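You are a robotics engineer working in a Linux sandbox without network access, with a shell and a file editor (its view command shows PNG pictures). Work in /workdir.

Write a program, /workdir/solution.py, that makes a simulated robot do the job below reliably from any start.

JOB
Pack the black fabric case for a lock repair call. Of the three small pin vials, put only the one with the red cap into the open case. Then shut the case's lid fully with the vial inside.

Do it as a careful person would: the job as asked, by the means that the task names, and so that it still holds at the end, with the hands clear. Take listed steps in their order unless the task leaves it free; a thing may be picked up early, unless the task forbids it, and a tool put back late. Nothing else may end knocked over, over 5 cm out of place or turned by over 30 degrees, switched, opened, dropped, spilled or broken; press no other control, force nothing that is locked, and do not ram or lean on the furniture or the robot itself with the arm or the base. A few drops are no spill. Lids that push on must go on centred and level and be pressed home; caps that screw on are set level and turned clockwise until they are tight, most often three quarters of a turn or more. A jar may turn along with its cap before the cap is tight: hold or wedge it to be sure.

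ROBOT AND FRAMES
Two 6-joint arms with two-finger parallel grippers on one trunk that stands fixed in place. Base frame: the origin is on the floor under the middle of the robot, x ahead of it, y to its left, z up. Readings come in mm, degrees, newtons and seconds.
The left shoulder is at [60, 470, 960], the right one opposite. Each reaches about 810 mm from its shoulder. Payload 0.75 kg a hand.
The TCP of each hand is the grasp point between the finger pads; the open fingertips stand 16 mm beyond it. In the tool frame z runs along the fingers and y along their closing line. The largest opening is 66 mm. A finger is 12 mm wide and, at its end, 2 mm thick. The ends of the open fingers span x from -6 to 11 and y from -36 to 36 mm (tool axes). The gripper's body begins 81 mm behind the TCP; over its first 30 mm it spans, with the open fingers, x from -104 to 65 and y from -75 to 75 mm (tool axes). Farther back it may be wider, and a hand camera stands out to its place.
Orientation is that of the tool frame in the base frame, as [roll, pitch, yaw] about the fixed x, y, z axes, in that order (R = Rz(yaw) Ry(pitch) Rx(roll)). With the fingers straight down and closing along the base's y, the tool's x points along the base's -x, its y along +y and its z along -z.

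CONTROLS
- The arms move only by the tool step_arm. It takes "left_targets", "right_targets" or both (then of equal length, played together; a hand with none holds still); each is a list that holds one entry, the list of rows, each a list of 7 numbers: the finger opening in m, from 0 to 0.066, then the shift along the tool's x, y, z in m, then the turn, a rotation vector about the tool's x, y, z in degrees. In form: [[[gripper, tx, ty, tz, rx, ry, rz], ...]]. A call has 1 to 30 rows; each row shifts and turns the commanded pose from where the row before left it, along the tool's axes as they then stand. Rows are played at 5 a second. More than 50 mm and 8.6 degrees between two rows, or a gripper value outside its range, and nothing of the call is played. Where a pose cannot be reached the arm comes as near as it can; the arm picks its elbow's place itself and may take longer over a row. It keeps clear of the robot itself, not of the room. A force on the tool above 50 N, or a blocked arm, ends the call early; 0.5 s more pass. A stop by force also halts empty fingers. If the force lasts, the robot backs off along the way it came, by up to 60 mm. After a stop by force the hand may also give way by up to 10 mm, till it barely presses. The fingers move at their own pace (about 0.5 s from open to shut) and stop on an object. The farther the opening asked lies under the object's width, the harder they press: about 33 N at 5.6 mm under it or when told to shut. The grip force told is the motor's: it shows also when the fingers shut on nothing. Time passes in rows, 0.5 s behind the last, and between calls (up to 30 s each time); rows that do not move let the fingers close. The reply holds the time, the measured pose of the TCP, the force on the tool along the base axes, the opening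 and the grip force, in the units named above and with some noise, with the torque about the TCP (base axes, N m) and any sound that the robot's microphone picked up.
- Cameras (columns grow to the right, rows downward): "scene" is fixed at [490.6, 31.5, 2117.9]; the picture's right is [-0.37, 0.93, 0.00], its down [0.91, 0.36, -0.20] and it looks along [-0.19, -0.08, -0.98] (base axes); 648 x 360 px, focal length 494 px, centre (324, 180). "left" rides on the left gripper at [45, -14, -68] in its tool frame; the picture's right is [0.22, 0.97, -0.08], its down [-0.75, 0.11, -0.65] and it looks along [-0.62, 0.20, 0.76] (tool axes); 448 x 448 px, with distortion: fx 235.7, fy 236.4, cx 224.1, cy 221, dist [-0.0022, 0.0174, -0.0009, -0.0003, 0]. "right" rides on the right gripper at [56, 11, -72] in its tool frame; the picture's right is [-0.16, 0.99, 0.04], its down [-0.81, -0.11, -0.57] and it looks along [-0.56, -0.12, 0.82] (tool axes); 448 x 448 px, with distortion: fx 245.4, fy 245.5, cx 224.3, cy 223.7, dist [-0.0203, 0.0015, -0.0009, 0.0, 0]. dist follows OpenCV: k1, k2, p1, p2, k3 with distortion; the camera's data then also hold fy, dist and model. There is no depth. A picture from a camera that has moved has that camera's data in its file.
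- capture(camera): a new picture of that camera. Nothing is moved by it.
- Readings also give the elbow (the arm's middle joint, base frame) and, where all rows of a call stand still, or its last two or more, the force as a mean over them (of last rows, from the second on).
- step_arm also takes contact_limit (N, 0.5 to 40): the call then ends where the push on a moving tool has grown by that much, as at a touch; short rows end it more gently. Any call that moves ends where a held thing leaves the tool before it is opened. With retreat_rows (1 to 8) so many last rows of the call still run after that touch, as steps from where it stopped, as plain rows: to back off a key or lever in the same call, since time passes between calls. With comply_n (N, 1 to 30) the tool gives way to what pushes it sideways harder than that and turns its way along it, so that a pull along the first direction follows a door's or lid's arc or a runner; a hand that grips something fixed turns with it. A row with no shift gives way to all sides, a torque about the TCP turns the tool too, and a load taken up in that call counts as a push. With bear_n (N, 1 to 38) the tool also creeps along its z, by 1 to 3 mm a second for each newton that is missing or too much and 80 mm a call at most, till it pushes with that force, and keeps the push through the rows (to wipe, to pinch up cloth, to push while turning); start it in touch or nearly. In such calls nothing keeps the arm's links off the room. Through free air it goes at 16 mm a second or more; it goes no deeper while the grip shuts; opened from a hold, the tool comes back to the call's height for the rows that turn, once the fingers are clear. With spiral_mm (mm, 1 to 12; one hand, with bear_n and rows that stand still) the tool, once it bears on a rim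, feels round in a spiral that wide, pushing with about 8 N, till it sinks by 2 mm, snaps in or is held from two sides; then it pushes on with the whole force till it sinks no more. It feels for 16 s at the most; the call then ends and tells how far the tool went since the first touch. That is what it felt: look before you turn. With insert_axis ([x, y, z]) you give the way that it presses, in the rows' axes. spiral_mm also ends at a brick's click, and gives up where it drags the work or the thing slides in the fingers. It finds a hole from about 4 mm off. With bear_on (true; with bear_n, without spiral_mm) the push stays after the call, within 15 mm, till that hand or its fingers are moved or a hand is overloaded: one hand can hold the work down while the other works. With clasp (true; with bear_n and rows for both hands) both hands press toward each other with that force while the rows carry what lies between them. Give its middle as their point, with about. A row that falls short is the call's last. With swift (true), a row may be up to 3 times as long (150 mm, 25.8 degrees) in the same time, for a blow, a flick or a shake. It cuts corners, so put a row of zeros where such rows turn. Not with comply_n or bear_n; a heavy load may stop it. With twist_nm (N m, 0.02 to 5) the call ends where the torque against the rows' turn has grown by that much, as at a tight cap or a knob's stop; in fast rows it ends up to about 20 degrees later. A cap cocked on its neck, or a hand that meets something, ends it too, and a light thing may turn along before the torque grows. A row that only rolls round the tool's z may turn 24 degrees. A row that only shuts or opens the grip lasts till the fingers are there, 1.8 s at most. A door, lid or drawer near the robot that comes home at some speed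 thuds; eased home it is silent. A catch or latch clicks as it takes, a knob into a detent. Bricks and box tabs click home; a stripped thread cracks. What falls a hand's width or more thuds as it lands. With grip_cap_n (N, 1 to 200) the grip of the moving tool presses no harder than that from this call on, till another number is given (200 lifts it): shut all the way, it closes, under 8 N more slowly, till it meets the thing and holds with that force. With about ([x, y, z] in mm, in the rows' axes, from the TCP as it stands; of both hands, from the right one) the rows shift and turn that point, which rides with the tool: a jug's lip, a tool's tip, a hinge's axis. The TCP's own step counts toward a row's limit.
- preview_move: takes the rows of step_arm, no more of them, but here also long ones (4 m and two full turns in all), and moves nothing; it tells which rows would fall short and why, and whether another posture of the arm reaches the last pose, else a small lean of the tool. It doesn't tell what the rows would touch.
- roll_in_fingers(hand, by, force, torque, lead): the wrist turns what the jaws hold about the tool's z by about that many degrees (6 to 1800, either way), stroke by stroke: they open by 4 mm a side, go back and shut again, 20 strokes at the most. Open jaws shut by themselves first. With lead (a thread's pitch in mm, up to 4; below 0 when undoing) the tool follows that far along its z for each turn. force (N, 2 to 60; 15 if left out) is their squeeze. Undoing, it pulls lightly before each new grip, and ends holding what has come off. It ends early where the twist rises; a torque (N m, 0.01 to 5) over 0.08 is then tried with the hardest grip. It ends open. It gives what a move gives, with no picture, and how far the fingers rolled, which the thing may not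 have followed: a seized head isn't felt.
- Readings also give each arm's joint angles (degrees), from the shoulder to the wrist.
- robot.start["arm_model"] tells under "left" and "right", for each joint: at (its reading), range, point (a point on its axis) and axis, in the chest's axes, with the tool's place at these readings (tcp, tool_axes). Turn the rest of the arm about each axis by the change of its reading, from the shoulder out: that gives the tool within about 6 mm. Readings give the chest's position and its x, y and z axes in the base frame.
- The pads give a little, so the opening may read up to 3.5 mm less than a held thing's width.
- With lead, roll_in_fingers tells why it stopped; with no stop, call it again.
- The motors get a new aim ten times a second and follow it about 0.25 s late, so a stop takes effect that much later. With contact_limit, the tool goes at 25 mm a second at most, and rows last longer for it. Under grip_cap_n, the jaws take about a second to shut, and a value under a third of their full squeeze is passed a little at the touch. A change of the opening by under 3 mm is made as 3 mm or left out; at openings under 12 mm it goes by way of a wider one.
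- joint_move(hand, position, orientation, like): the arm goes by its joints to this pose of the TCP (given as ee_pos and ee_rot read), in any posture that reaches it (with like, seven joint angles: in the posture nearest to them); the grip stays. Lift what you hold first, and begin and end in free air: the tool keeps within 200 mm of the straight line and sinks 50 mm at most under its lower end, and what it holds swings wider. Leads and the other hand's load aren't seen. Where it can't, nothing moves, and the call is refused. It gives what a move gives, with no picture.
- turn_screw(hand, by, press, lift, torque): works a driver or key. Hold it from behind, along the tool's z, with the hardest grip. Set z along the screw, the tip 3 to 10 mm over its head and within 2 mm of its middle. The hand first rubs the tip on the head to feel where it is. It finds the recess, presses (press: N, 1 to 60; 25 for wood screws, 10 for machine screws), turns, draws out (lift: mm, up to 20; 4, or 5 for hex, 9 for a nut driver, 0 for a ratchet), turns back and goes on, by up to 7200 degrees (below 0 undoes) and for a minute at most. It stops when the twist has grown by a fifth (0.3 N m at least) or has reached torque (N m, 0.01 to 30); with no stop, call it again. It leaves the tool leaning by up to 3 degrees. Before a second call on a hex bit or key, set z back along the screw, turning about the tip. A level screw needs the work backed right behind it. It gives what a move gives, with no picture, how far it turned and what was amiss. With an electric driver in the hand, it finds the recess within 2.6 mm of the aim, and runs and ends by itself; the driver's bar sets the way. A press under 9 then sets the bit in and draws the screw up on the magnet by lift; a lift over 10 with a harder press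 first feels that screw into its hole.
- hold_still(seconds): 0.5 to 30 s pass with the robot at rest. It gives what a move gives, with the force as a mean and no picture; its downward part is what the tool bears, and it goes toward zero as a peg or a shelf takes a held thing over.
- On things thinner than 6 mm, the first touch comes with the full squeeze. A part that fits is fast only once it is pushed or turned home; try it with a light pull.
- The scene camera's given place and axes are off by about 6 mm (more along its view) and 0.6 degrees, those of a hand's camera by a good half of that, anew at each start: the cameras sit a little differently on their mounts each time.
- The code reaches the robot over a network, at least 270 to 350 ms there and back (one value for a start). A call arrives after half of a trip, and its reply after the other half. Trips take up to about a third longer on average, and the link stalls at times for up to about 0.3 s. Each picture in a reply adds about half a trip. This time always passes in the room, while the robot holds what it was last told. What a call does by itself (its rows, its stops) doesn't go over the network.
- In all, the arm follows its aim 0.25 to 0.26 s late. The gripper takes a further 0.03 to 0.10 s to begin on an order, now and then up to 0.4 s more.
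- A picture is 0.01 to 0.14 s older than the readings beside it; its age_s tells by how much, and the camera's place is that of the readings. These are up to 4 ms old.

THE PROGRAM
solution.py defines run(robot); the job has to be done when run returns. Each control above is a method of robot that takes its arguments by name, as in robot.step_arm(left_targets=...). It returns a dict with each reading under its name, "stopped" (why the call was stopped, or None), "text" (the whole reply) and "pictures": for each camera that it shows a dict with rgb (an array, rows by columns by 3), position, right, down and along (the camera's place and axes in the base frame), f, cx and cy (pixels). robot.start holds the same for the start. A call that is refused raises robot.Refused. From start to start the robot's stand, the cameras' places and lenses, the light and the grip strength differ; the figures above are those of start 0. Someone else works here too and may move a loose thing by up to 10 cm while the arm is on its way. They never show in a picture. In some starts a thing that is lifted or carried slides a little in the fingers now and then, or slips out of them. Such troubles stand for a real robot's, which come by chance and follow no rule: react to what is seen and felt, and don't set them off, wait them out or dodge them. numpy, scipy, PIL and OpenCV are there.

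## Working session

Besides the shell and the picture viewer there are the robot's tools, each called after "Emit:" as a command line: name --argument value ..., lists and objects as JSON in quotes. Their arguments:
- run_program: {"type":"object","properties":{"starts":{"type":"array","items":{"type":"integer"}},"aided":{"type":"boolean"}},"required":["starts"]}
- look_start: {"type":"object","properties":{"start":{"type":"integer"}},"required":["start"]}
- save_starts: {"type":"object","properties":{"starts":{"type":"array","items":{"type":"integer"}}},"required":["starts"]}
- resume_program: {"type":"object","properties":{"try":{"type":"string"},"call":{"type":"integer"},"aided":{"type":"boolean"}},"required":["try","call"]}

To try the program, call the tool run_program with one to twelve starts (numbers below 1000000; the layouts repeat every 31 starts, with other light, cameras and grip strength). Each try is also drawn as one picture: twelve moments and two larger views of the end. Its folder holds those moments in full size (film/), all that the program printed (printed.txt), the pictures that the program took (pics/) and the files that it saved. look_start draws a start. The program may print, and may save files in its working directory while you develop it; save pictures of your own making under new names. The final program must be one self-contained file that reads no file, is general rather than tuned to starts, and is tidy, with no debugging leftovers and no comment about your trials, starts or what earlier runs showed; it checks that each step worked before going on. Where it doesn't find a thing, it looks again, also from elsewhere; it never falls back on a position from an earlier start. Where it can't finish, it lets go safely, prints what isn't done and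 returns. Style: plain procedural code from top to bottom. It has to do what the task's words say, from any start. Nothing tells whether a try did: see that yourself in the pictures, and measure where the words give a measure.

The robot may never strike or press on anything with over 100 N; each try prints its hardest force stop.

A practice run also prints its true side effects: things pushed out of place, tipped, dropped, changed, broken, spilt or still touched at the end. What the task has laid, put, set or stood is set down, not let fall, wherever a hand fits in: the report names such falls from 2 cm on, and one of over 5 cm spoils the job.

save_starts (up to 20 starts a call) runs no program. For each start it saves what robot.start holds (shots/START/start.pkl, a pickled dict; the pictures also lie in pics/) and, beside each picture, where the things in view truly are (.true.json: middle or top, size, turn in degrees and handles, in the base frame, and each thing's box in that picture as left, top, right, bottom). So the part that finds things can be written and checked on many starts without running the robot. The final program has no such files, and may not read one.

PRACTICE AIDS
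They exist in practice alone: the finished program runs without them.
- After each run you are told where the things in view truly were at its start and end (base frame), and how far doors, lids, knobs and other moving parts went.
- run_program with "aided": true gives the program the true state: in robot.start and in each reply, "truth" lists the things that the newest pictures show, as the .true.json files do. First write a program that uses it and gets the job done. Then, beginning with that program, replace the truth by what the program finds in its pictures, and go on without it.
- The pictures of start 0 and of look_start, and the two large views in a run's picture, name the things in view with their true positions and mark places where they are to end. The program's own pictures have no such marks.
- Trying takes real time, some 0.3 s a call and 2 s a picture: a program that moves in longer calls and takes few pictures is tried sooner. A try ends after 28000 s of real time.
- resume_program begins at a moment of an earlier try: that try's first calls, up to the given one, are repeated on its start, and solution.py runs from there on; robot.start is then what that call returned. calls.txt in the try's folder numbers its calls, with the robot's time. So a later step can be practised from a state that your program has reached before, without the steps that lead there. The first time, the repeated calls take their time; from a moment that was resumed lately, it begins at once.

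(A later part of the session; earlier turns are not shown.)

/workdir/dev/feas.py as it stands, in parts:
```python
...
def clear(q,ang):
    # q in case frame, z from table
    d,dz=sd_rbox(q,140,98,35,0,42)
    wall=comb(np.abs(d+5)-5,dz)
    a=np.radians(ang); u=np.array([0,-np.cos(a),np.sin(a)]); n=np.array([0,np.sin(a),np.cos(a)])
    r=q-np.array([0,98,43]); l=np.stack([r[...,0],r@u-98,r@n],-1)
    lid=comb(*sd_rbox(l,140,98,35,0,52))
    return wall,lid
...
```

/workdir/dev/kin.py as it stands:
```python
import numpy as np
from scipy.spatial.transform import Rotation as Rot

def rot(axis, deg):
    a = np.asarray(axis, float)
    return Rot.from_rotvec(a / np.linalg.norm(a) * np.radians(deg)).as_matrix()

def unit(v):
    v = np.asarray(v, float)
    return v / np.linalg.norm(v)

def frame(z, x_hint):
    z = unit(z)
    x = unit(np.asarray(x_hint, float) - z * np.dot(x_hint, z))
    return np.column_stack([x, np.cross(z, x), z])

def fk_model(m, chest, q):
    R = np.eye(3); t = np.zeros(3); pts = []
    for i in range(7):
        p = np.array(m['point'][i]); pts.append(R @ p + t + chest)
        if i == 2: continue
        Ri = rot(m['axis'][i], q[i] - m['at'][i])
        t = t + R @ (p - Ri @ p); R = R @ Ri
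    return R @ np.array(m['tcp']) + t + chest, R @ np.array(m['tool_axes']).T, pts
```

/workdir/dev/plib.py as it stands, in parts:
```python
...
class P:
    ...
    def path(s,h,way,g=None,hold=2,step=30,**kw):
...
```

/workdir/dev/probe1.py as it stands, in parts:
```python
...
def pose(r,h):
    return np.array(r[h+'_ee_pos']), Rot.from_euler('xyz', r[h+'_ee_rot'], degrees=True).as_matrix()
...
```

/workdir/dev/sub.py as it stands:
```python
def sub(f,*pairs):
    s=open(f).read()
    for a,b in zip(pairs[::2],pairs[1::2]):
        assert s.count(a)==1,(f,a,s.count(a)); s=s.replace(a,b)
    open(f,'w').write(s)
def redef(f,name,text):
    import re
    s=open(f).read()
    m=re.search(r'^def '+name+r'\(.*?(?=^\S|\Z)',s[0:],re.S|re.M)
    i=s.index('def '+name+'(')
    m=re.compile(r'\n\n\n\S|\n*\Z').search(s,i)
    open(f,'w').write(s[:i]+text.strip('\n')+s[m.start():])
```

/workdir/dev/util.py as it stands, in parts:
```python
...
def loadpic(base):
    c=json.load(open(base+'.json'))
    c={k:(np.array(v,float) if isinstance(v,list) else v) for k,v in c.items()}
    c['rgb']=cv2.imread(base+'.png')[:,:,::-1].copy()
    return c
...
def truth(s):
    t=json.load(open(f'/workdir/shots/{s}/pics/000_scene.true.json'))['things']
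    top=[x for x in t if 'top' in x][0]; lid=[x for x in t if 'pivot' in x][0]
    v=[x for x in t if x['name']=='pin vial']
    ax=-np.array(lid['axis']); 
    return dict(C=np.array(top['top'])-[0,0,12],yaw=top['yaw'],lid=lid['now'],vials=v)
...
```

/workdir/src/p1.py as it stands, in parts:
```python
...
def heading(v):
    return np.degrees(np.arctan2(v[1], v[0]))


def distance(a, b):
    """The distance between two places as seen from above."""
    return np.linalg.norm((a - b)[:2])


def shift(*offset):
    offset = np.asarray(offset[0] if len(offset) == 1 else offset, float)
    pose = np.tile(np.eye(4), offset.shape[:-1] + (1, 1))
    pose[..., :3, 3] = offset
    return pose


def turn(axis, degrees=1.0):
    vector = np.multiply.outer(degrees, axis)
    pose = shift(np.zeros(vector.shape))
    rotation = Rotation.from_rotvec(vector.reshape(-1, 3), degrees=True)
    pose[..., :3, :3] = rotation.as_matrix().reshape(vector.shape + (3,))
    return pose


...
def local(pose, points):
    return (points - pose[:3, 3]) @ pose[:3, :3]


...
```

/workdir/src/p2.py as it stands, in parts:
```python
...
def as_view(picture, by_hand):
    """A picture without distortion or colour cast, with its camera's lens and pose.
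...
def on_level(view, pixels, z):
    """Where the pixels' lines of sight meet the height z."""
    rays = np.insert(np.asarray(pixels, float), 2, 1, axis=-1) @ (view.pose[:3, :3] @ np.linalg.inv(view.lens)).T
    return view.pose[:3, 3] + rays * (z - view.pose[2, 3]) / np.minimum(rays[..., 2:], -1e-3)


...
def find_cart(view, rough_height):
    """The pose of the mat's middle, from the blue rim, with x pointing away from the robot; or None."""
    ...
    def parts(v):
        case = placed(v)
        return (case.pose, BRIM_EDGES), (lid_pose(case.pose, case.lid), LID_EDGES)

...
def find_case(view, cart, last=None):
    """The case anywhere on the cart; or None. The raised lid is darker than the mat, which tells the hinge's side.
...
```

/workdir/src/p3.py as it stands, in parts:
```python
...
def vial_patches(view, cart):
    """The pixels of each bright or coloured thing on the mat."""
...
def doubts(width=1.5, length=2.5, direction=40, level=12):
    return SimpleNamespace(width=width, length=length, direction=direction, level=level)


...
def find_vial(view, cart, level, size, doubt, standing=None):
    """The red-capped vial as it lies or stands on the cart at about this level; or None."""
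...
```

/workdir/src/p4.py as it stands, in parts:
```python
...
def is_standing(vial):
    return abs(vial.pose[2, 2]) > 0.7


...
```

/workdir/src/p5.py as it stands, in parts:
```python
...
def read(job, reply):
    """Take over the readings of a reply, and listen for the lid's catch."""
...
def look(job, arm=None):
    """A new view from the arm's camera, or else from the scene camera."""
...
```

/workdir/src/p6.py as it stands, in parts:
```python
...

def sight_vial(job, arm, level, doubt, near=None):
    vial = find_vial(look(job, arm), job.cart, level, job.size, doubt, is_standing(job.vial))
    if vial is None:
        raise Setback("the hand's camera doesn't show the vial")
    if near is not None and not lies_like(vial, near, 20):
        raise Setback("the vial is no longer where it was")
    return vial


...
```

View /workdir/dev/m8008.png

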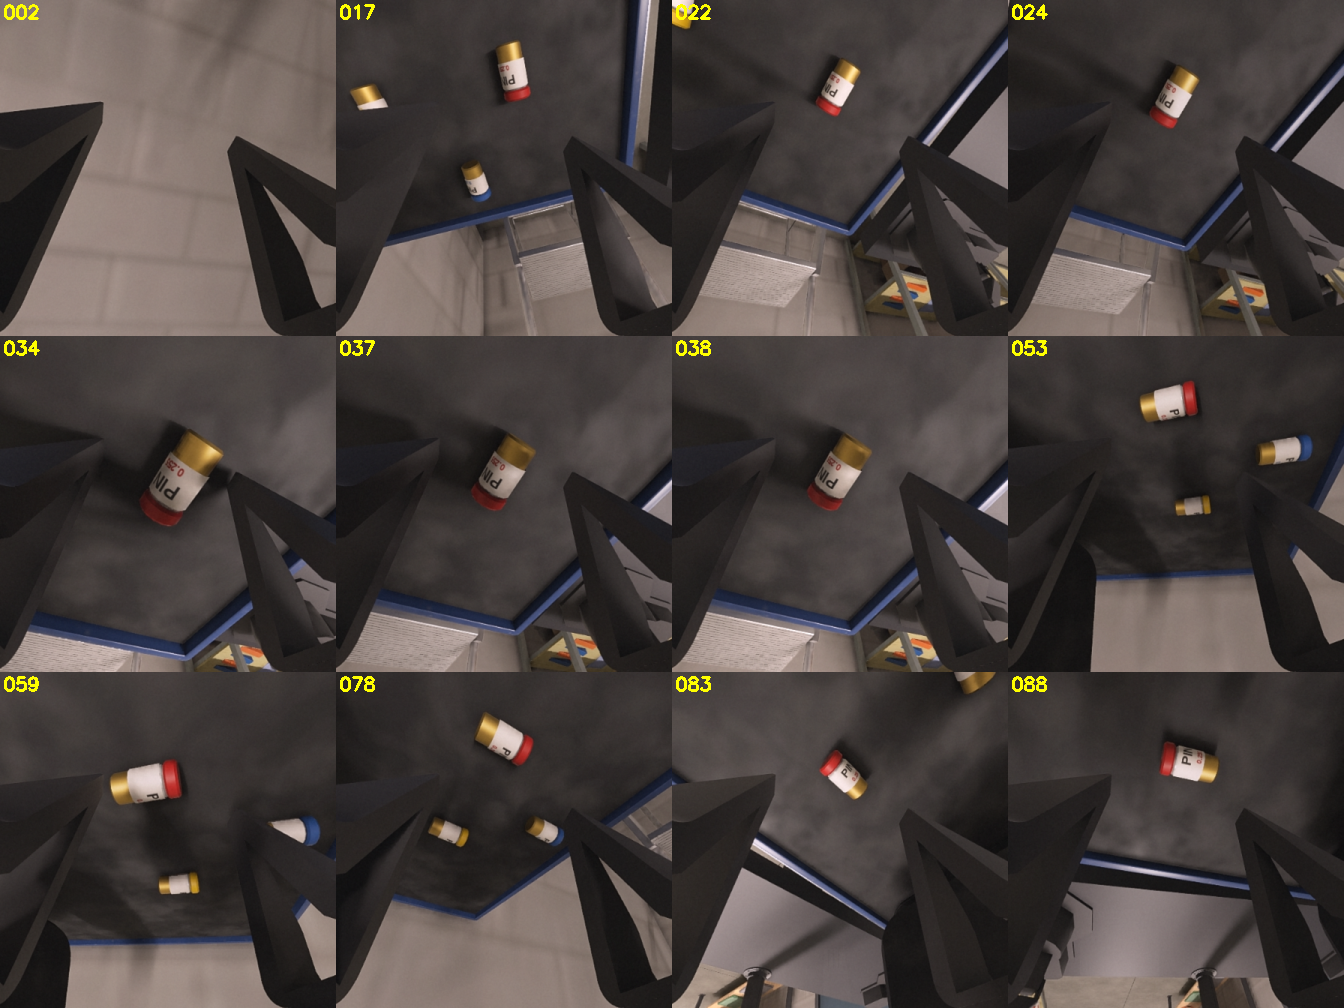

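```bash
cd /workdir && cat > dev/t_sc.py <<'E'
import sys,glob; sys.path.insert(0,'/workdir/dev')
import util as U
exec(''.join(open(f'/workdir/src/p{i}.py').read() for i in (1,2,3,4,5,6)))
d='runs/'+sys.argv[1]+'/pics/'
v0=as_view(U.loadpic(d+'009_scene'),False); cart=find_cart(v0,960); print(cart[:3,3])
_f=fit_vial; T=[]; ROWS=[]
def fit_vial(view,guess,parts,*a):
    r=_f(view,guess,parts,*a); print('  ',r.pose[:3,3].round(),r.pose[:3,2].round(2),round(r.width,1),round(r.length,1),round(r.misfit,1),{k:len(x) for k,x in parts.items()})
    u,w=parts['cap'].mean(axis=0).astype(int); im=np.clip(view.rgb,0,255).astype(np.uint8)
    crop=lambda im:cv2.resize(np.pad(im,((25,25),(25,25),(0,0)))[w:w+50,u:u+50],None,fx=5,fy=5,interpolation=0)
    if not T: T.append(crop(im))
    im[parts['whole'][:,1],parts['whole'][:,0]]=(0,200,0); im[parts['cap'][:,1],parts['cap'][:,0]]=(255,0,255)
    if not is_standing(guess): T.append(crop(im))
    return r
for n in sys.argv[2:]:
    v=as_view(U.loadpic(d+n+'_scene'),False); T.clear(); print(n)
    find_vial(v,cart,cart[2,3],SimpleNamespace(width=23,length=41),doubts())
    ROWS.append(np.hstack((T+[0*T[0]]*3)[:4]))
cv2.imwrite('/tmp/a.png',np.vstack(ROWS)[:,:,::-1])
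E
python3 dev/t_sc.py 035_start8008 012 048 073
```

```text
[578.02703056  66.40498096 965.24868356]
012
   [468. 278. 966.] [0.03 1.   0.01] 19.7 34.7 19.2 {'cap': 31, 'whole': 133}
   [471. 274. 980.] [ 0.09 -0.05  0.99] 19.6 39.5 16.6 {'cap': 31, 'whole': 133}
048
   [468. 278. 966.] [0.03 1.   0.01] 19.7 34.7 19.2 {'cap': 31, 'whole': 133}
   [471. 274. 980.] [ 0.09 -0.05  0.99] 19.6 39.5 16.6 {'cap': 31, 'whole': 133}
073
   [472. 278. 967.] [0.02 1.   0.01] 20.3 34.8 18.7 {'cap': 30, 'whole': 142}
   [475. 273. 981.] [ 0.05 -0.03  1.  ] 20.2 39.7 17.0 {'cap': 30, 'whole': 142}
```

View /tmp/a.png

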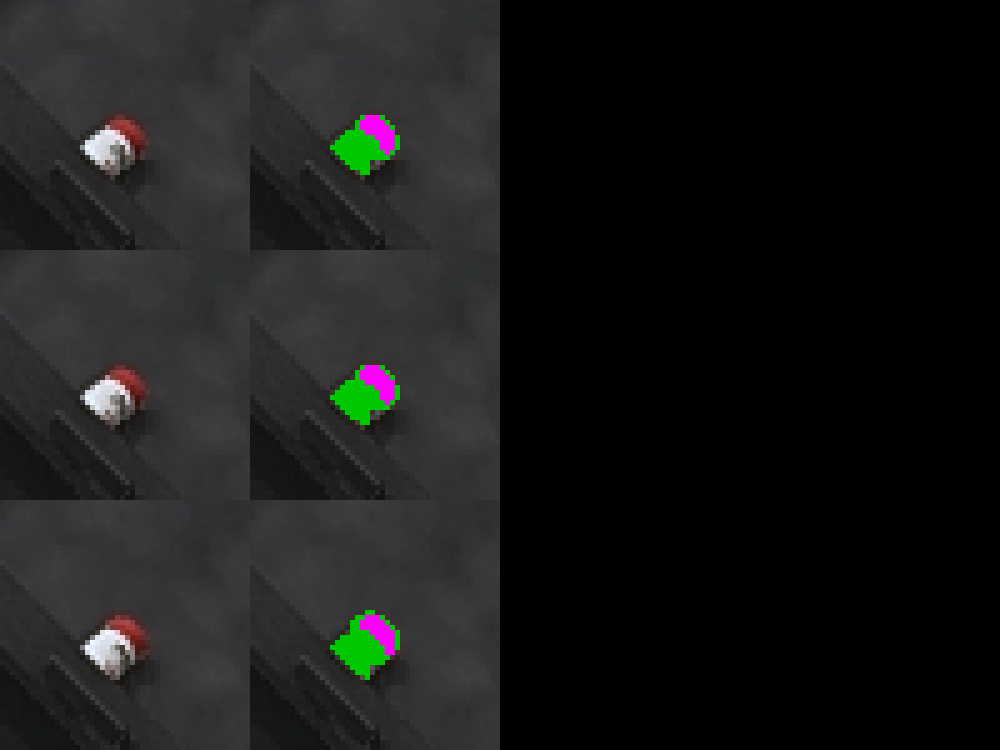

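View /workdir/runs/035_start8008/pics/012_scene.png

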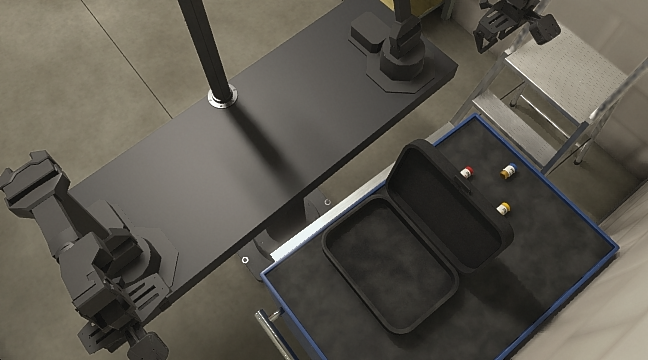

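```bash
cd /workdir && cat > dev/t_stand.py <<'E'
import sys,glob,re,os; sys.path.insert(0,'/workdir/dev')
import util as U
from multiprocessing import Pool
exec(''.join(open(f'/workdir/src/p{i}.py').read() for i in (1,2,3,4,5,6)))
S=SimpleNamespace(width=23,length=41)
def both(v,cart):
    r=[find_vial(v,cart,cart[2,3],S,doubts(),st) for st in (False,True)]
    return [np.nan if x is None else x.misfit for x in r]
def one(d):
    s=int(d.split('start')[1]); st=s%31 in (3,15,25)
    sc=sorted(glob.glob(d+'/pics/*_scene.png'))
    if len(sc)<4: return
    n0=int(sc[2].split('/')[-1][:3])
    hs=[f for f in sorted(glob.glob(d+'/pics/*_[lr]*.png')) if int(f.split('/')[-1][:3])>n0]
    if len(hs)<2: return
    v0=as_view(U.loadpic(sc[0][:-4]),False); cart=find_cart(v0,960)
    out=[both(v0,cart)]+[both(as_view(U.loadpic(f[:-4]),True),cart) for f in hs[:2]]
    return d.split('/')[-1],st,np.array(out)[:,::-1] if st else np.array(out)
if __name__=='__main__':
    ds=[d for d in sorted(glob.glob('/workdir/runs/0*_start*')) if int(d.split('/')[-1][:3]) in (20,21,22,23,25,31,32,33,34,35,36,37,38)]
    with Pool(os.cpu_count()) as P: R=[r for r in P.map(one,ds) if r]
    print(len(R))
    M=np.array([r[2][:,1]-r[2][:,0] for r in R]); G=np.array([r[2][:,0] for r in R])
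    for k,n in enumerate(('scene','hand1','hand2')):
        print(n,'margin',np.nanpercentile(M[:,k],[0,5,25,50]).round(1),'right misfit',np.nanpercentile(G[:,k],[50,90,97,100]).round(1))
        for i in np.argsort(M[:,k])[:6]: print('   ',R[i][0],R[i][1],R[i][2].round(1).tolist())
    print('standing:')
    for r in R:
        if r[1]: print('   ',r[0],r[2].round(1).tolist())
E
nproc; OMP_NUM_THREADS=1 python3 dev/t_stand.py
```

```text
2
82
scene margin [-2.5 15.6 20.5 24.5] right misfit [ 4.   6.4  7.7 20.1]
    035_start8008 False [[20.1, 17.6], [4.7, 68.2], [4.0, 67.7]]
    034_start137 False [[9.5, 16.0], [10.2, 89.7], [5.1, 76.7]]
    033_start134 False [[5.0, 17.8], [3.9, 86.2], [4.2, 87.6]]
    033_start129 False [[5.3, 20.2], [2.8, 88.5], [3.4, 89.5]]
    023_start2 False [[4.3, 19.8], [2.3, 56.0], [3.5, 100.4]]
    022_start2 False [[4.3, 19.8], [4.0, 91.6], [5.8, 91.1]]
hand1 margin [32.3 52.8 71.5 82.2] right misfit [ 3.6  5.2  9.5 13.2]
    023_start3 True [[6.3, 32.7], [5.5, 37.8], [2.0, 56.2]]
    023_start16 False [[4.9, 31.9], [3.3, 47.8], [nan, nan]]
    031_start118 True [[5.8, 26.6], [3.3, 53.3], [2.9, 41.0]]
    034_start149 True [[6.6, 28.9], [2.3, 54.6], [1.9, 54.0]]
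    020_start25 True [[6.4, 31.5], [2.3, 55.0], [1.6, 57.1]]
    023_start2 False [[4.3, 19.8], [2.3, 56.0], [3.5, 100.4]]
hand2 margin [10.1 52.2 70.  76.5] right misfit [4.3 5.7 6.1 6.8]
    033_start127 True [[3.5, 25.7], [1.0, 58.2], [3.1, 13.2]]
    022_start25 True [[6.4, 31.5], [2.3, 56.1], [3.3, 34.4]]
    031_start118 True [[5.8, 26.6], [3.3, 53.3], [2.9, 41.0]]
    035_start12012 True [[6.1, 26.8], [2.4, 58.8], [2.7, 54.8]]
    034_start149 True [[6.6, 28.9], [2.3, 54.6], [1.9, 54.0]]
    034_start139 True [[7.1, 26.0], [2.7, 57.0], [2.7, 56.4]]
standing:
    020_start25 [[6.4, 31.5], [2.3, 55.0], [1.6, 57.1]]
    020_start3 [[6.3, 32.7], [2.0, 60.2], [2.4, 57.7]]
    022_start25 [[6.4, 31.5], [2.3, 56.1], [3.3, 34.4]]
    022_start34 [[6.1, 30.7], [1.8, 55.6], [2.0, 57.0]]
    023_start3 [[6.3, 32.7], [5.5, 37.8], [2.0, 56.2]]
    031_start108 [[8.3, 31.4], [2.8, 57.0], [2.2, 58.2]]
    031_start118 [[5.8, 26.6], [3.3, 53.3], [2.9, 41.0]]
    033_start127 [[3.5, 25.7], [1.0, 58.2], [3.1, 13.2]]
    034_start139 [[7.1, 26.0], [2.7, 57.0], [2.7, 56.4]]
    034_start149 [[6.6, 28.9], [2.3, 54.6], [1.9, 54.0]]
    035_start12012 [[6.1, 26.8], [2.4, 58.8], [2.7, 54.8]]
```

```bash
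cd /workdir && python3 - <<'E'
import sys; sys.path.insert(0,'dev')
from sub import sub
sub('src/p6.py','''def sight_vial(job, arm, level, doubt, near=None):
    vial = find_vial(look(job, arm), job.cart, level, job.size, doubt, is_standing(job.vial))
''','''def sight_vial(job, arm, level, doubt, near=None):
    """The vial as the hand's camera shows it; near is how that camera showed it last."""
    vial = find_vial(look(job, arm), job.cart, level, job.size, doubt, None if near is None else is_standing(near))
''')
E
./build.sh dev; cat dev/t_scene.py; sed -n 40,60p dev/util.py
```

```text
import sys,time; sys.path.insert(0,'/workdir/dev')
import util as U
exec(open('/workdir/src/p1.py').read()+open('/workdir/src/p2.py').read())
def yaw(T): return np.degrees(np.arctan2(T[1,0],T[0,0]))
if __name__=='__main__':
  E=[]
  for s in map(int,sys.argv[1:]) if sys.argv[1:] else range(40):
    T=U.truth(s); v=as_view(U.loadpic(f'/workdir/shots/{s}/pics/000_scene')); t=time.time()
    cart=find_cart(v,960); t1=time.time(); case=find_case(v,cart); t2=time.time()
    tc=shift(T['C'])@turn(Z,T['yaw'])
    print(s,'cart',np.round(local(tc,cart[:3,3])),round(yaw(cart)-T['yaw'],1),'case',np.round(local(tc,case.pose[:3,3])),round(yaw(case.pose)-T['yaw'],1),'lid',round(case.lid-T['lid'],1),'rel',np.round(local(case.pose,cart[:3,3])[:2]),'fit',round(find_case.last[0],2),round(case.alt,2),round(t1-t,1),round(t2-t1,1),flush=True)
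    ax=-np.array(lid['axis']); 
    return dict(C=np.array(top['top'])-[0,0,12],yaw=top['yaw'],lid=lid['now'],vials=v)
def dots(im,uv,col,k=1):
    for u,v in uv:
        if np.isfinite(u) and abs(u)<5000 and abs(v)<5000: cv2.circle(im,(int((u+.5)*k),int((v+.5)*k)),1,col,-1)
```

Emit:
run_program --starts '[8008]'

```text
start 8008: the program ran to its end; ended at 198 s after 92 calls; force stops 0; side effects: none; picture: runs/036_start8008/film.png
truly, at the start (base frame, mm): pin vial middle [455.0, 269.0, 972.0], turned -3.0 degrees; programmer case top [490.0, -23.0, 974.0], turned -3.0 degrees; programmer case lid middle [498.0, 124.0, 1093.0], turned to 104.8 degrees (shut 0.0, open 110.0); pin vial middle [520.0, 356.0, 972.0], turned -3.0 degrees; pin vial middle [575.0, 263.0, 972.0], turned -3.0 degrees
truly, at the end (base frame, mm): programmer case lid middle [493.0, -25.0, 1030.0], turned to -0.0 degrees (shut 0.0, open 110.0); pin vial middle [520.0, 356.0, 972.0], turned -3.0 degrees; pin vial middle [575.0, 263.0, 972.0], turned -3.0 degrees
truly, parts that move: programmer case lid turns from 0 (shut) to 110 (open) degrees: 104.8 at the start, -0 to 106.9 on the way, -0 at the end; top tool cabinet drawer slides from 0 (shut) to 375 (open) mm: 0 at the start, 0 to 0 on the way, 0 at the end
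The red-capped vial is in the case, and the lid has clicked shut.
```

Emit:
save_starts --starts '[200,201,202,203,204,205,206,207,208,209,210,211,212,213,214,215,216,217,218,219]'

```text
shots/200: start.pkl, pics/000_scene.true.json, pics/000_right.true.json, pics/000_left.true.json
shots/201: start.pkl, pics/000_scene.true.json, pics/000_right.true.json, pics/000_left.true.json
shots/202: start.pkl, pics/000_scene.true.json, pics/000_right.true.json, pics/000_left.true.json
shots/203: start.pkl, pics/000_scene.true.json, pics/000_right.true.json, pics/000_left.true.json
shots/204: start.pkl, pics/000_scene.true.json, pics/000_right.true.json, pics/000_left.true.json
shots/205: start.pkl, pics/000_scene.true.json, pics/000_right.true.json, pics/000_left.true.json
shots/206: start.pkl, pics/000_scene.true.json, pics/000_right.true.json, pics/000_left.true.json
shots/207: start.pkl, pics/000_scene.true.json, pics/000_right.true.json, pics/000_left.true.json
shots/208: start.pkl, pics/000_scene.true.json, pics/000_right.true.json, pics/000_left.true.json
shots/209: start.pkl, pics/000_scene.true.json, pics/000_right.true.json, pics/000_left.true.json
shots/210: start.pkl, pics/000_scene.true.json, pics/000_right.true.json, pics/000_left.true.json
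shots/211: start.pkl, pics/000_scene.true.json, pics/000_right.true.json, pics/000_left.true.json
shots/212: start.pkl, pics/000_scene.true.json, pics/000_right.true.json, pics/000_left.true.json
shots/213: start.pkl, pics/000_scene.true.json, pics/000_right.true.json, pics/000_left.true.json
shots/214: start.pkl, pics/000_scene.true.json, pics/000_right.true.json, pics/000_left.true.json
shots/215: start.pkl, pics/000_scene.true.json, pics/000_right.true.json, pics/000_left.true.json
shots/216: start.pkl, pics/000_scene.true.json, pics/000_right.true.json, pics/000_left.true.json
shots/217: start.pkl, pics/000_scene.true.json, pics/000_right.true.json, pics/000_left.true.json
shots/218: start.pkl, pics/000_scene.true.json, pics/000_right.true.json, pics/000_left.true.json
shots/219: start.pkl, pics/000_scene.true.json, pics/000_right.true.json, pics/000_left.true.json
```

Emit:
save_starts --starts '[220,221,222,223,224,225,226,227,228,229,230,231,232,233,234,235,236,237,238,239]'

```text
shots/220: start.pkl, pics/000_scene.true.json, pics/000_right.true.json, pics/000_left.true.json
shots/221: start.pkl, pics/000_scene.true.json, pics/000_right.true.json, pics/000_left.true.json
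shots/222: start.pkl, pics/000_scene.true.json, pics/000_right.true.json, pics/000_left.true.json
shots/223: start.pkl, pics/000_scene.true.json, pics/000_right.true.json, pics/000_left.true.json
shots/224: start.pkl, pics/000_scene.true.json, pics/000_right.true.json, pics/000_left.true.json
shots/225: start.pkl, pics/000_scene.true.json, pics/000_right.true.json, pics/000_left.true.json
shots/226: start.pkl, pics/000_scene.true.json, pics/000_right.true.json, pics/000_left.true.json
shots/227: start.pkl, pics/000_scene.true.json, pics/000_right.true.json, pics/000_left.true.json
shots/228: start.pkl, pics/000_scene.true.json, pics/000_right.true.json, pics/000_left.true.json
shots/229: start.pkl, pics/000_scene.true.json, pics/000_right.true.json, pics/000_left.true.json
shots/230: start.pkl, pics/000_scene.true.json, pics/000_right.true.json, pics/000_left.true.json
shots/231: start.pkl, pics/000_scene.true.json, pics/000_right.true.json, pics/000_left.true.json
shots/232: start.pkl, pics/000_scene.true.json, pics/000_right.true.json, pics/000_left.true.json
shots/233: start.pkl, pics/000_scene.true.json, pics/000_right.true.json, pics/000_left.true.json
shots/234: start.pkl, pics/000_scene.true.json, pics/000_right.true.json, pics/000_left.true.json
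shots/235: start.pkl, pics/000_scene.true.json, pics/000_right.true.json, pics/000_left.true.json
shots/236: start.pkl, pics/000_scene.true.json, pics/000_right.true.json, pics/000_left.true.json
shots/237: start.pkl, pics/000_scene.true.json, pics/000_right.true.json, pics/000_left.true.json
shots/238: start.pkl, pics/000_scene.true.json, pics/000_right.true.json, pics/000_left.true.json
shots/239: start.pkl, pics/000_scene.true.json, pics/000_right.true.json, pics/000_left.true.json
```

Emit:
save_starts --starts '[240,241,242,243,244,245,246,247,248,249,250,251,252,253,254,255,256,257,258,259]'

```text
shots/240: start.pkl, pics/000_scene.true.json, pics/000_right.true.json, pics/000_left.true.json
shots/241: start.pkl, pics/000_scene.true.json, pics/000_right.true.json, pics/000_left.true.json
shots/242: start.pkl, pics/000_scene.true.json, pics/000_right.true.json, pics/000_left.true.json
shots/243: start.pkl, pics/000_scene.true.json, pics/000_right.true.json, pics/000_left.true.json
shots/244: start.pkl, pics/000_scene.true.json, pics/000_right.true.json, pics/000_left.true.json
shots/245: start.pkl, pics/000_scene.true.json, pics/000_right.true.json, pics/000_left.true.json
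shots/246: start.pkl, pics/000_scene.true.json, pics/000_right.true.json, pics/000_left.true.json
shots/247: start.pkl, pics/000_scene.true.json, pics/000_right.true.json, pics/000_left.true.json
shots/248: start.pkl, pics/000_scene.true.json, pics/000_right.true.json, pics/000_left.true.json
shots/249: start.pkl, pics/000_scene.true.json, pics/000_right.true.json, pics/000_left.true.json
shots/250: start.pkl, pics/000_scene.true.json, pics/000_right.true.json, pics/000_left.true.json
shots/251: start.pkl, pics/000_scene.true.json, pics/000_right.true.json, pics/000_left.true.json
shots/252: start.pkl, pics/000_scene.true.json, pics/000_right.true.json, pics/000_left.true.json
shots/253: start.pkl, pics/000_scene.true.json, pics/000_right.true.json, pics/000_left.true.json
shots/254: start.pkl, pics/000_scene.true.json, pics/000_right.true.json, pics/000_left.true.json
shots/255: start.pkl, pics/000_scene.true.json, pics/000_right.true.json, pics/000_left.true.json
shots/256: start.pkl, pics/000_scene.true.json, pics/000_right.true.json, pics/000_left.true.json
shots/257: start.pkl, pics/000_scene.true.json, pics/000_right.true.json, pics/000_left.true.json
shots/258: start.pkl, pics/000_scene.true.json, pics/000_right.true.json, pics/000_left.true.json
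shots/259: start.pkl, pics/000_scene.true.json, pics/000_right.true.json, pics/000_left.true.json
```

Emit:
save_starts --starts '[260,261,262,263,264,265,266,267,268,269,270,271,272,273,274,275,276,277,278,279]'

```text
shots/260: start.pkl, pics/000_scene.true.json, pics/000_right.true.json, pics/000_left.true.json
shots/261: start.pkl, pics/000_scene.true.json, pics/000_right.true.json, pics/000_left.true.json
shots/262: start.pkl, pics/000_scene.true.json, pics/000_right.true.json, pics/000_left.true.json
shots/263: start.pkl, pics/000_scene.true.json, pics/000_right.true.json, pics/000_left.true.json
shots/264: start.pkl, pics/000_scene.true.json, pics/000_right.true.json, pics/000_left.true.json
shots/265: start.pkl, pics/000_scene.true.json, pics/000_right.true.json, pics/000_left.true.json
shots/266: start.pkl, pics/000_scene.true.json, pics/000_right.true.json, pics/000_left.true.json
shots/267: start.pkl, pics/000_scene.true.json, pics/000_right.true.json, pics/000_left.true.json
shots/268: start.pkl, pics/000_scene.true.json, pics/000_right.true.json, pics/000_left.true.json
shots/269: start.pkl, pics/000_scene.true.json, pics/000_right.true.json, pics/000_left.true.json
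shots/270: start.pkl, pics/000_scene.true.json, pics/000_right.true.json, pics/000_left.true.json
shots/271: start.pkl, pics/000_scene.true.json, pics/000_right.true.json, pics/000_left.true.json
shots/272: start.pkl, pics/000_scene.true.json, pics/000_right.true.json, pics/000_left.true.json
shots/273: start.pkl, pics/000_scene.true.json, pics/000_right.true.json, pics/000_left.true.json
shots/274: start.pkl, pics/000_scene.true.json, pics/000_right.true.json, pics/000_left.true.json
shots/275: start.pkl, pics/000_scene.true.json, pics/000_right.true.json, pics/000_left.true.json
shots/276: start.pkl, pics/000_scene.true.json, pics/000_right.true.json, pics/000_left.true.json
shots/277: start.pkl, pics/000_scene.true.json, pics/000_right.true.json, pics/000_left.true.json
shots/278: start.pkl, pics/000_scene.true.json, pics/000_right.true.json, pics/000_left.true.json
shots/279: start.pkl, pics/000_scene.true.json, pics/000_right.true.json, pics/000_left.true.json
```

Emit:
save_starts --starts '[280,281,282,283,284,285,286,287,288,289,290,291,292,293,294,295,296,297,298,299]'

```text
shots/280: start.pkl, pics/000_scene.true.json, pics/000_right.true.json, pics/000_left.true.json
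shots/281: start.pkl, pics/000_scene.true.json, pics/000_right.true.json, pics/000_left.true.json
shots/282: start.pkl, pics/000_scene.true.json, pics/000_right.true.json, pics/000_left.true.json
shots/283: start.pkl, pics/000_scene.true.json, pics/000_right.true.json, pics/000_left.true.json
shots/284: start.pkl, pics/000_scene.true.json, pics/000_right.true.json, pics/000_left.true.json
shots/285: start.pkl, pics/000_scene.true.json, pics/000_right.true.json, pics/000_left.true.json
shots/286: start.pkl, pics/000_scene.true.json, pics/000_right.true.json, pics/000_left.true.json
shots/287: start.pkl, pics/000_scene.true.json, pics/000_right.true.json, pics/000_left.true.json
shots/288: start.pkl, pics/000_scene.true.json, pics/000_right.true.json, pics/000_left.true.json
shots/289: start.pkl, pics/000_scene.true.json, pics/000_right.true.json, pics/000_left.true.json
shots/290: start.pkl, pics/000_scene.true.json, pics/000_right.true.json, pics/000_left.true.json
shots/291: start.pkl, pics/000_scene.true.json, pics/000_right.true.json, pics/000_left.true.json
shots/292: start.pkl, pics/000_scene.true.json, pics/000_right.true.json, pics/000_left.true.json
shots/293: start.pkl, pics/000_scene.true.json, pics/000_right.true.json, pics/000_left.true.json
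shots/294: start.pkl, pics/000_scene.true.json, pics/000_right.true.json, pics/000_left.true.json
shots/295: start.pkl, pics/000_scene.true.json, pics/000_right.true.json, pics/000_left.true.json
shots/296: start.pkl, pics/000_scene.true.json, pics/000_right.true.json, pics/000_left.true.json
shots/297: start.pkl, pics/000_scene.true.json, pics/000_right.true.json, pics/000_left.true.json
shots/298: start.pkl, pics/000_scene.true.json, pics/000_right.true.json, pics/000_left.true.json
shots/299: start.pkl, pics/000_scene.true.json, pics/000_right.true.json, pics/000_left.true.json
```

Emit:
save_starts --starts '[300,301,302,303,304,305,306,307,308,309,310,311,312,313,314,315,316,317,318,319]'

```text
shots/300: start.pkl, pics/000_scene.true.json, pics/000_right.true.json, pics/000_left.true.json
shots/301: start.pkl, pics/000_scene.true.json, pics/000_right.true.json, pics/000_left.true.json
shots/302: start.pkl, pics/000_scene.true.json, pics/000_right.true.json, pics/000_left.true.json
shots/303: start.pkl, pics/000_scene.true.json, pics/000_right.true.json, pics/000_left.true.json
shots/304: start.pkl, pics/000_scene.true.json, pics/000_right.true.json, pics/000_left.true.json
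shots/305: start.pkl, pics/000_scene.true.json, pics/000_right.true.json, pics/000_left.true.json
shots/306: start.pkl, pics/000_scene.true.json, pics/000_right.true.json, pics/000_left.true.json
shots/307: start.pkl, pics/000_scene.true.json, pics/000_right.true.json, pics/000_left.true.json
shots/308: start.pkl, pics/000_scene.true.json, pics/000_right.true.json, pics/000_left.true.json
shots/309: start.pkl, pics/000_scene.true.json, pics/000_right.true.json, pics/000_left.true.json
shots/310: start.pkl, pics/000_scene.true.json, pics/000_right.true.json, pics/000_left.true.json
shots/311: start.pkl, pics/000_scene.true.json, pics/000_right.true.json, pics/000_left.true.json
shots/312: start.pkl, pics/000_scene.true.json, pics/000_right.true.json, pics/000_left.true.json
shots/313: start.pkl, pics/000_scene.true.json, pics/000_right.true.json, pics/000_left.true.json
shots/314: start.pkl, pics/000_scene.true.json, pics/000_right.true.json, pics/000_left.true.json
shots/315: start.pkl, pics/000_scene.true.json, pics/000_right.true.json, pics/000_left.true.json
shots/316: start.pkl, pics/000_scene.true.json, pics/000_right.true.json, pics/000_left.true.json
shots/317: start.pkl, pics/000_scene.true.json, pics/000_right.true.json, pics/000_left.true.json
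shots/318: start.pkl, pics/000_scene.true.json, pics/000_right.true.json, pics/000_left.true.json
shots/319: start.pkl, pics/000_scene.true.json, pics/000_right.true.json, pics/000_left.true.json
```

Emit:
save_starts --starts '[320,321,322,323,324,325,326,327,328,329,330,331,332,333,334,335,336,337,338,339]'

```text
shots/320: start.pkl, pics/000_scene.true.json, pics/000_right.true.json, pics/000_left.true.json
shots/321: start.pkl, pics/000_scene.true.json, pics/000_right.true.json, pics/000_left.true.json
shots/322: start.pkl, pics/000_scene.true.json, pics/000_right.true.json, pics/000_left.true.json
shots/323: start.pkl, pics/000_scene.true.json, pics/000_right.true.json, pics/000_left.true.json
shots/324: start.pkl, pics/000_scene.true.json, pics/000_right.true.json, pics/000_left.true.json
shots/325: start.pkl, pics/000_scene.true.json, pics/000_right.true.json, pics/000_left.true.json
shots/326: start.pkl, pics/000_scene.true.json, pics/000_right.true.json, pics/000_left.true.json
shots/327: start.pkl, pics/000_scene.true.json, pics/000_right.true.json, pics/000_left.true.json
shots/328: start.pkl, pics/000_scene.true.json, pics/000_right.true.json, pics/000_left.true.json
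shots/329: start.pkl, pics/000_scene.true.json, pics/000_right.true.json, pics/000_left.true.json
shots/330: start.pkl, pics/000_scene.true.json, pics/000_right.true.json, pics/000_left.true.json
shots/331: start.pkl, pics/000_scene.true.json, pics/000_right.true.json, pics/000_left.true.json
shots/332: start.pkl, pics/000_scene.true.json, pics/000_right.true.json, pics/000_left.true.json
shots/333: start.pkl, pics/000_scene.true.json, pics/000_right.true.json, pics/000_left.true.json
shots/334: start.pkl, pics/000_scene.true.json, pics/000_right.true.json, pics/000_left.true.json
shots/335: start.pkl, pics/000_scene.true.json, pics/000_right.true.json, pics/000_left.true.json
shots/336: start.pkl, pics/000_scene.true.json, pics/000_right.true.json, pics/000_left.true.json
shots/337: start.pkl, pics/000_scene.true.json, pics/000_right.true.json, pics/000_left.true.json
shots/338: start.pkl, pics/000_scene.true.json, pics/000_right.true.json, pics/000_left.true.json
shots/339: start.pkl, pics/000_scene.true.json, pics/000_right.true.json, pics/000_left.true.json
```

```bash
cd /workdir && cat > dev/t_all.py <<'E'
import sys,glob,re,os; sys.path.insert(0,'/workdir/dev')
import util as U
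from multiprocessing import Pool
exec(''.join(open(f'/workdir/src/p{i}.py').read() for i in (1,2,3,4,5,6)))
S=SimpleNamespace(width=23,length=41)
def one(s):
    T=U.truth(s%31); v=as_view(U.loadpic(f'/workdir/shots/{s}/pics/000_scene'),False)
    cart=find_cart(v,960)
    if cart is None: return s,'no cart'
    case=find_case(v,cart)
    if case is None: return s,'no case'
    tc=shift(T['C'])@turn(Z,T['yaw'])
    vial=find_vial(v,cart,cart[2,3],S,doubts())
    if vial is None: return s,'no vial'
    st=s%31 in (3,15,25)
    tv=min(T['vials'],key=lambda x:local(tc,np.array(x['centre']))[0])
    e=local(tc,case.pose[:3,3])
    return s,[*e,(heading(case.pose[:3,0])-T['yaw']+180)%360-180,case.lid-T['lid'],case.fit,distance(vial.pose[:3,3],np.array(tv['centre'])),
              np.degrees(np.arccos(abs(vial.pose[:3,2]@(Z if st else tc[:3,1])))),vial.misfit,len(vial_patches(v,cart)),np.linalg.norm((v.pose[:3,3]-T['C'])[:2])]
if __name__=='__main__':
    with Pool(2) as P: R=P.map(one,range(int(sys.argv[1]),int(sys.argv[2])))
    print([r for r in R if isinstance(r[1],str)]); R=[r for r in R if not isinstance(r[1],str)]
    A=np.array([r[1] for r in R]); ids=np.array([r[0] for r in R])
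    for k,n in enumerate('x y z yaw lid fit vial axis misfit patches camoff'.split()):
        o=np.argsort(A[:,k]); print(n,[(int(ids[i]),round(float(A[i,k]),1)) for i in (*o[:2],*o[-4:])],'median',round(np.median(A[:,k]),1))
E
OMP_NUM_THREADS=1 python3 dev/t_all.py 200 340
```

```text
[]
x [(292, -23.1), (272, -20.1), (293, 16.5), (278, 17.5), (216, 18.0), (261, 19.3)] median 0.1
y [(321, -21.9), (264, -19.0), (244, 16.5), (217, 17.4), (211, 19.0), (312, 23.5)] median 0.1
z [(314, -15.8), (276, -15.2), (336, 15.2), (317, 16.4), (226, 18.1), (328, 18.8)] median 0.9
yaw [(334, -1.1), (298, -1.0), (274, 1.0), (325, 1.0), (263, 1.2), (201, 1.6)] median -0.0
lid [(312, -1.5), (248, -1.2), (296, 1.0), (321, 1.2), (276, 1.4), (258, 1.5)] median 0.1
fit [(314, 0.8), (244, 0.8), (307, 1.4), (331, 1.4), (275, 1.4), (218, 1.4)] median 1.2
vial [(266, 1.2), (294, 1.5), (216, 24.4), (204, 25.3), (292, 27.3), (312, 28.1)] median 10.0
axis [(213, 0.1), (258, 0.2), (222, 4.8), (211, 5.3), (223, 6.3), (264, 7.0)] median 2.1
misfit [(291, 1.6), (200, 1.7), (329, 6.7), (315, 6.9), (242, 7.0), (273, 7.9)] median 3.8
patches [(330, 2.0), (200, 3.0), (339, 3.0), (299, 4.0), (232, 4.0), (255, 4.0)] median 3.0
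camoff [(289, 21.5), (205, 27.3), (216, 448.9), (245, 454.1), (225, 457.2), (234, 473.4)] median 178.8
```

```bash
cd /workdir && cat > dev/t_patch.py <<'E'
import sys; sys.path.insert(0,'/workdir/dev')
import util as U
exec(''.join(open(f'/workdir/src/p{i}.py').read() for i in (1,2,3,4,5,6)))
T=[]
for s in (330,299,232,255):
    t=U.truth(s%31); tc=shift(t['C'])@turn(Z,t['yaw'])
    v=as_view(U.loadpic(f'/workdir/shots/{s}/pics/000_scene'),False); cart=find_cart(v,960); P=vial_patches(v,cart)
    print(s,[(len(p),local(tc,on_level(v,p.mean(axis=0),cart[2,3]+15))[:2].round().tolist()) for p in P])
    im=np.ascontiguousarray(np.clip(v.rgb*1.3,0,255).astype(np.uint8))
    for p in P: cv2.circle(im,tuple(int(x) for x in p.mean(axis=0)),14,(0,255,0),1)
    T.append(cv2.resize(im,None,fx=.75,fy=.75,interpolation=cv2.INTER_AREA))
cv2.imwrite('/tmp/a.png',np.vstack([np.hstack(T[:2]),np.hstack(T[2:])])[:,:,::-1])
E
python3 dev/t_patch.py; for s in 1001 12012; do ls runs/035_start$s/pics | grep png | sed 's/.png//' | tr '\n' ' '; echo; done
```

```text
330 [(239, [-45.0, 299.0]), (198, [73.0, 293.0])]
299 [(179, [-53.0, 275.0]), (176, [6.0, 363.0]), (25, [-147.0, -53.0]), (224, [67.0, 277.0])]
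232 [(72, [-134.0, -4.0]), (137, [-44.0, 266.0]), (131, [16.0, 357.0]), (179, [77.0, 268.0])]
255 [(195, [-65.0, 289.0]), (178, [-5.0, 377.0]), (208, [55.0, 289.0]), (28, [-158.0, -64.0])]
000_left 000_right 000_scene 002_left 006_right 009_scene 010_scene 011_scene 012_scene 017_left 019_left 025_left 031_left 040_scene 041_scene 042_scene 047_left 051_left 056_left 065_left 077_right 080_right 086_right 088_right 091_right 101_scene 114_scene 115_scene 116_scene 117_scene 122_scene 123_right 127_right 137_scene 139_scene 141_scene 143_scene 150_scene 
000_left 000_right 000_scene 002_left 006_right 009_scene 010_scene 011_scene 012_scene 017_left 020_left 030_left 034_left 035_left 043_scene 044_scene 045_scene 050_left 054_left 061_left 069_left 079_right 082_right 086_right 088_right 090_right 101_scene 114_scene 115_scene 116_scene 117_scene 122_scene 123_left 126_left 133_scene 135_scene 137_scene 139_scene 146_scene 150_scene 
```

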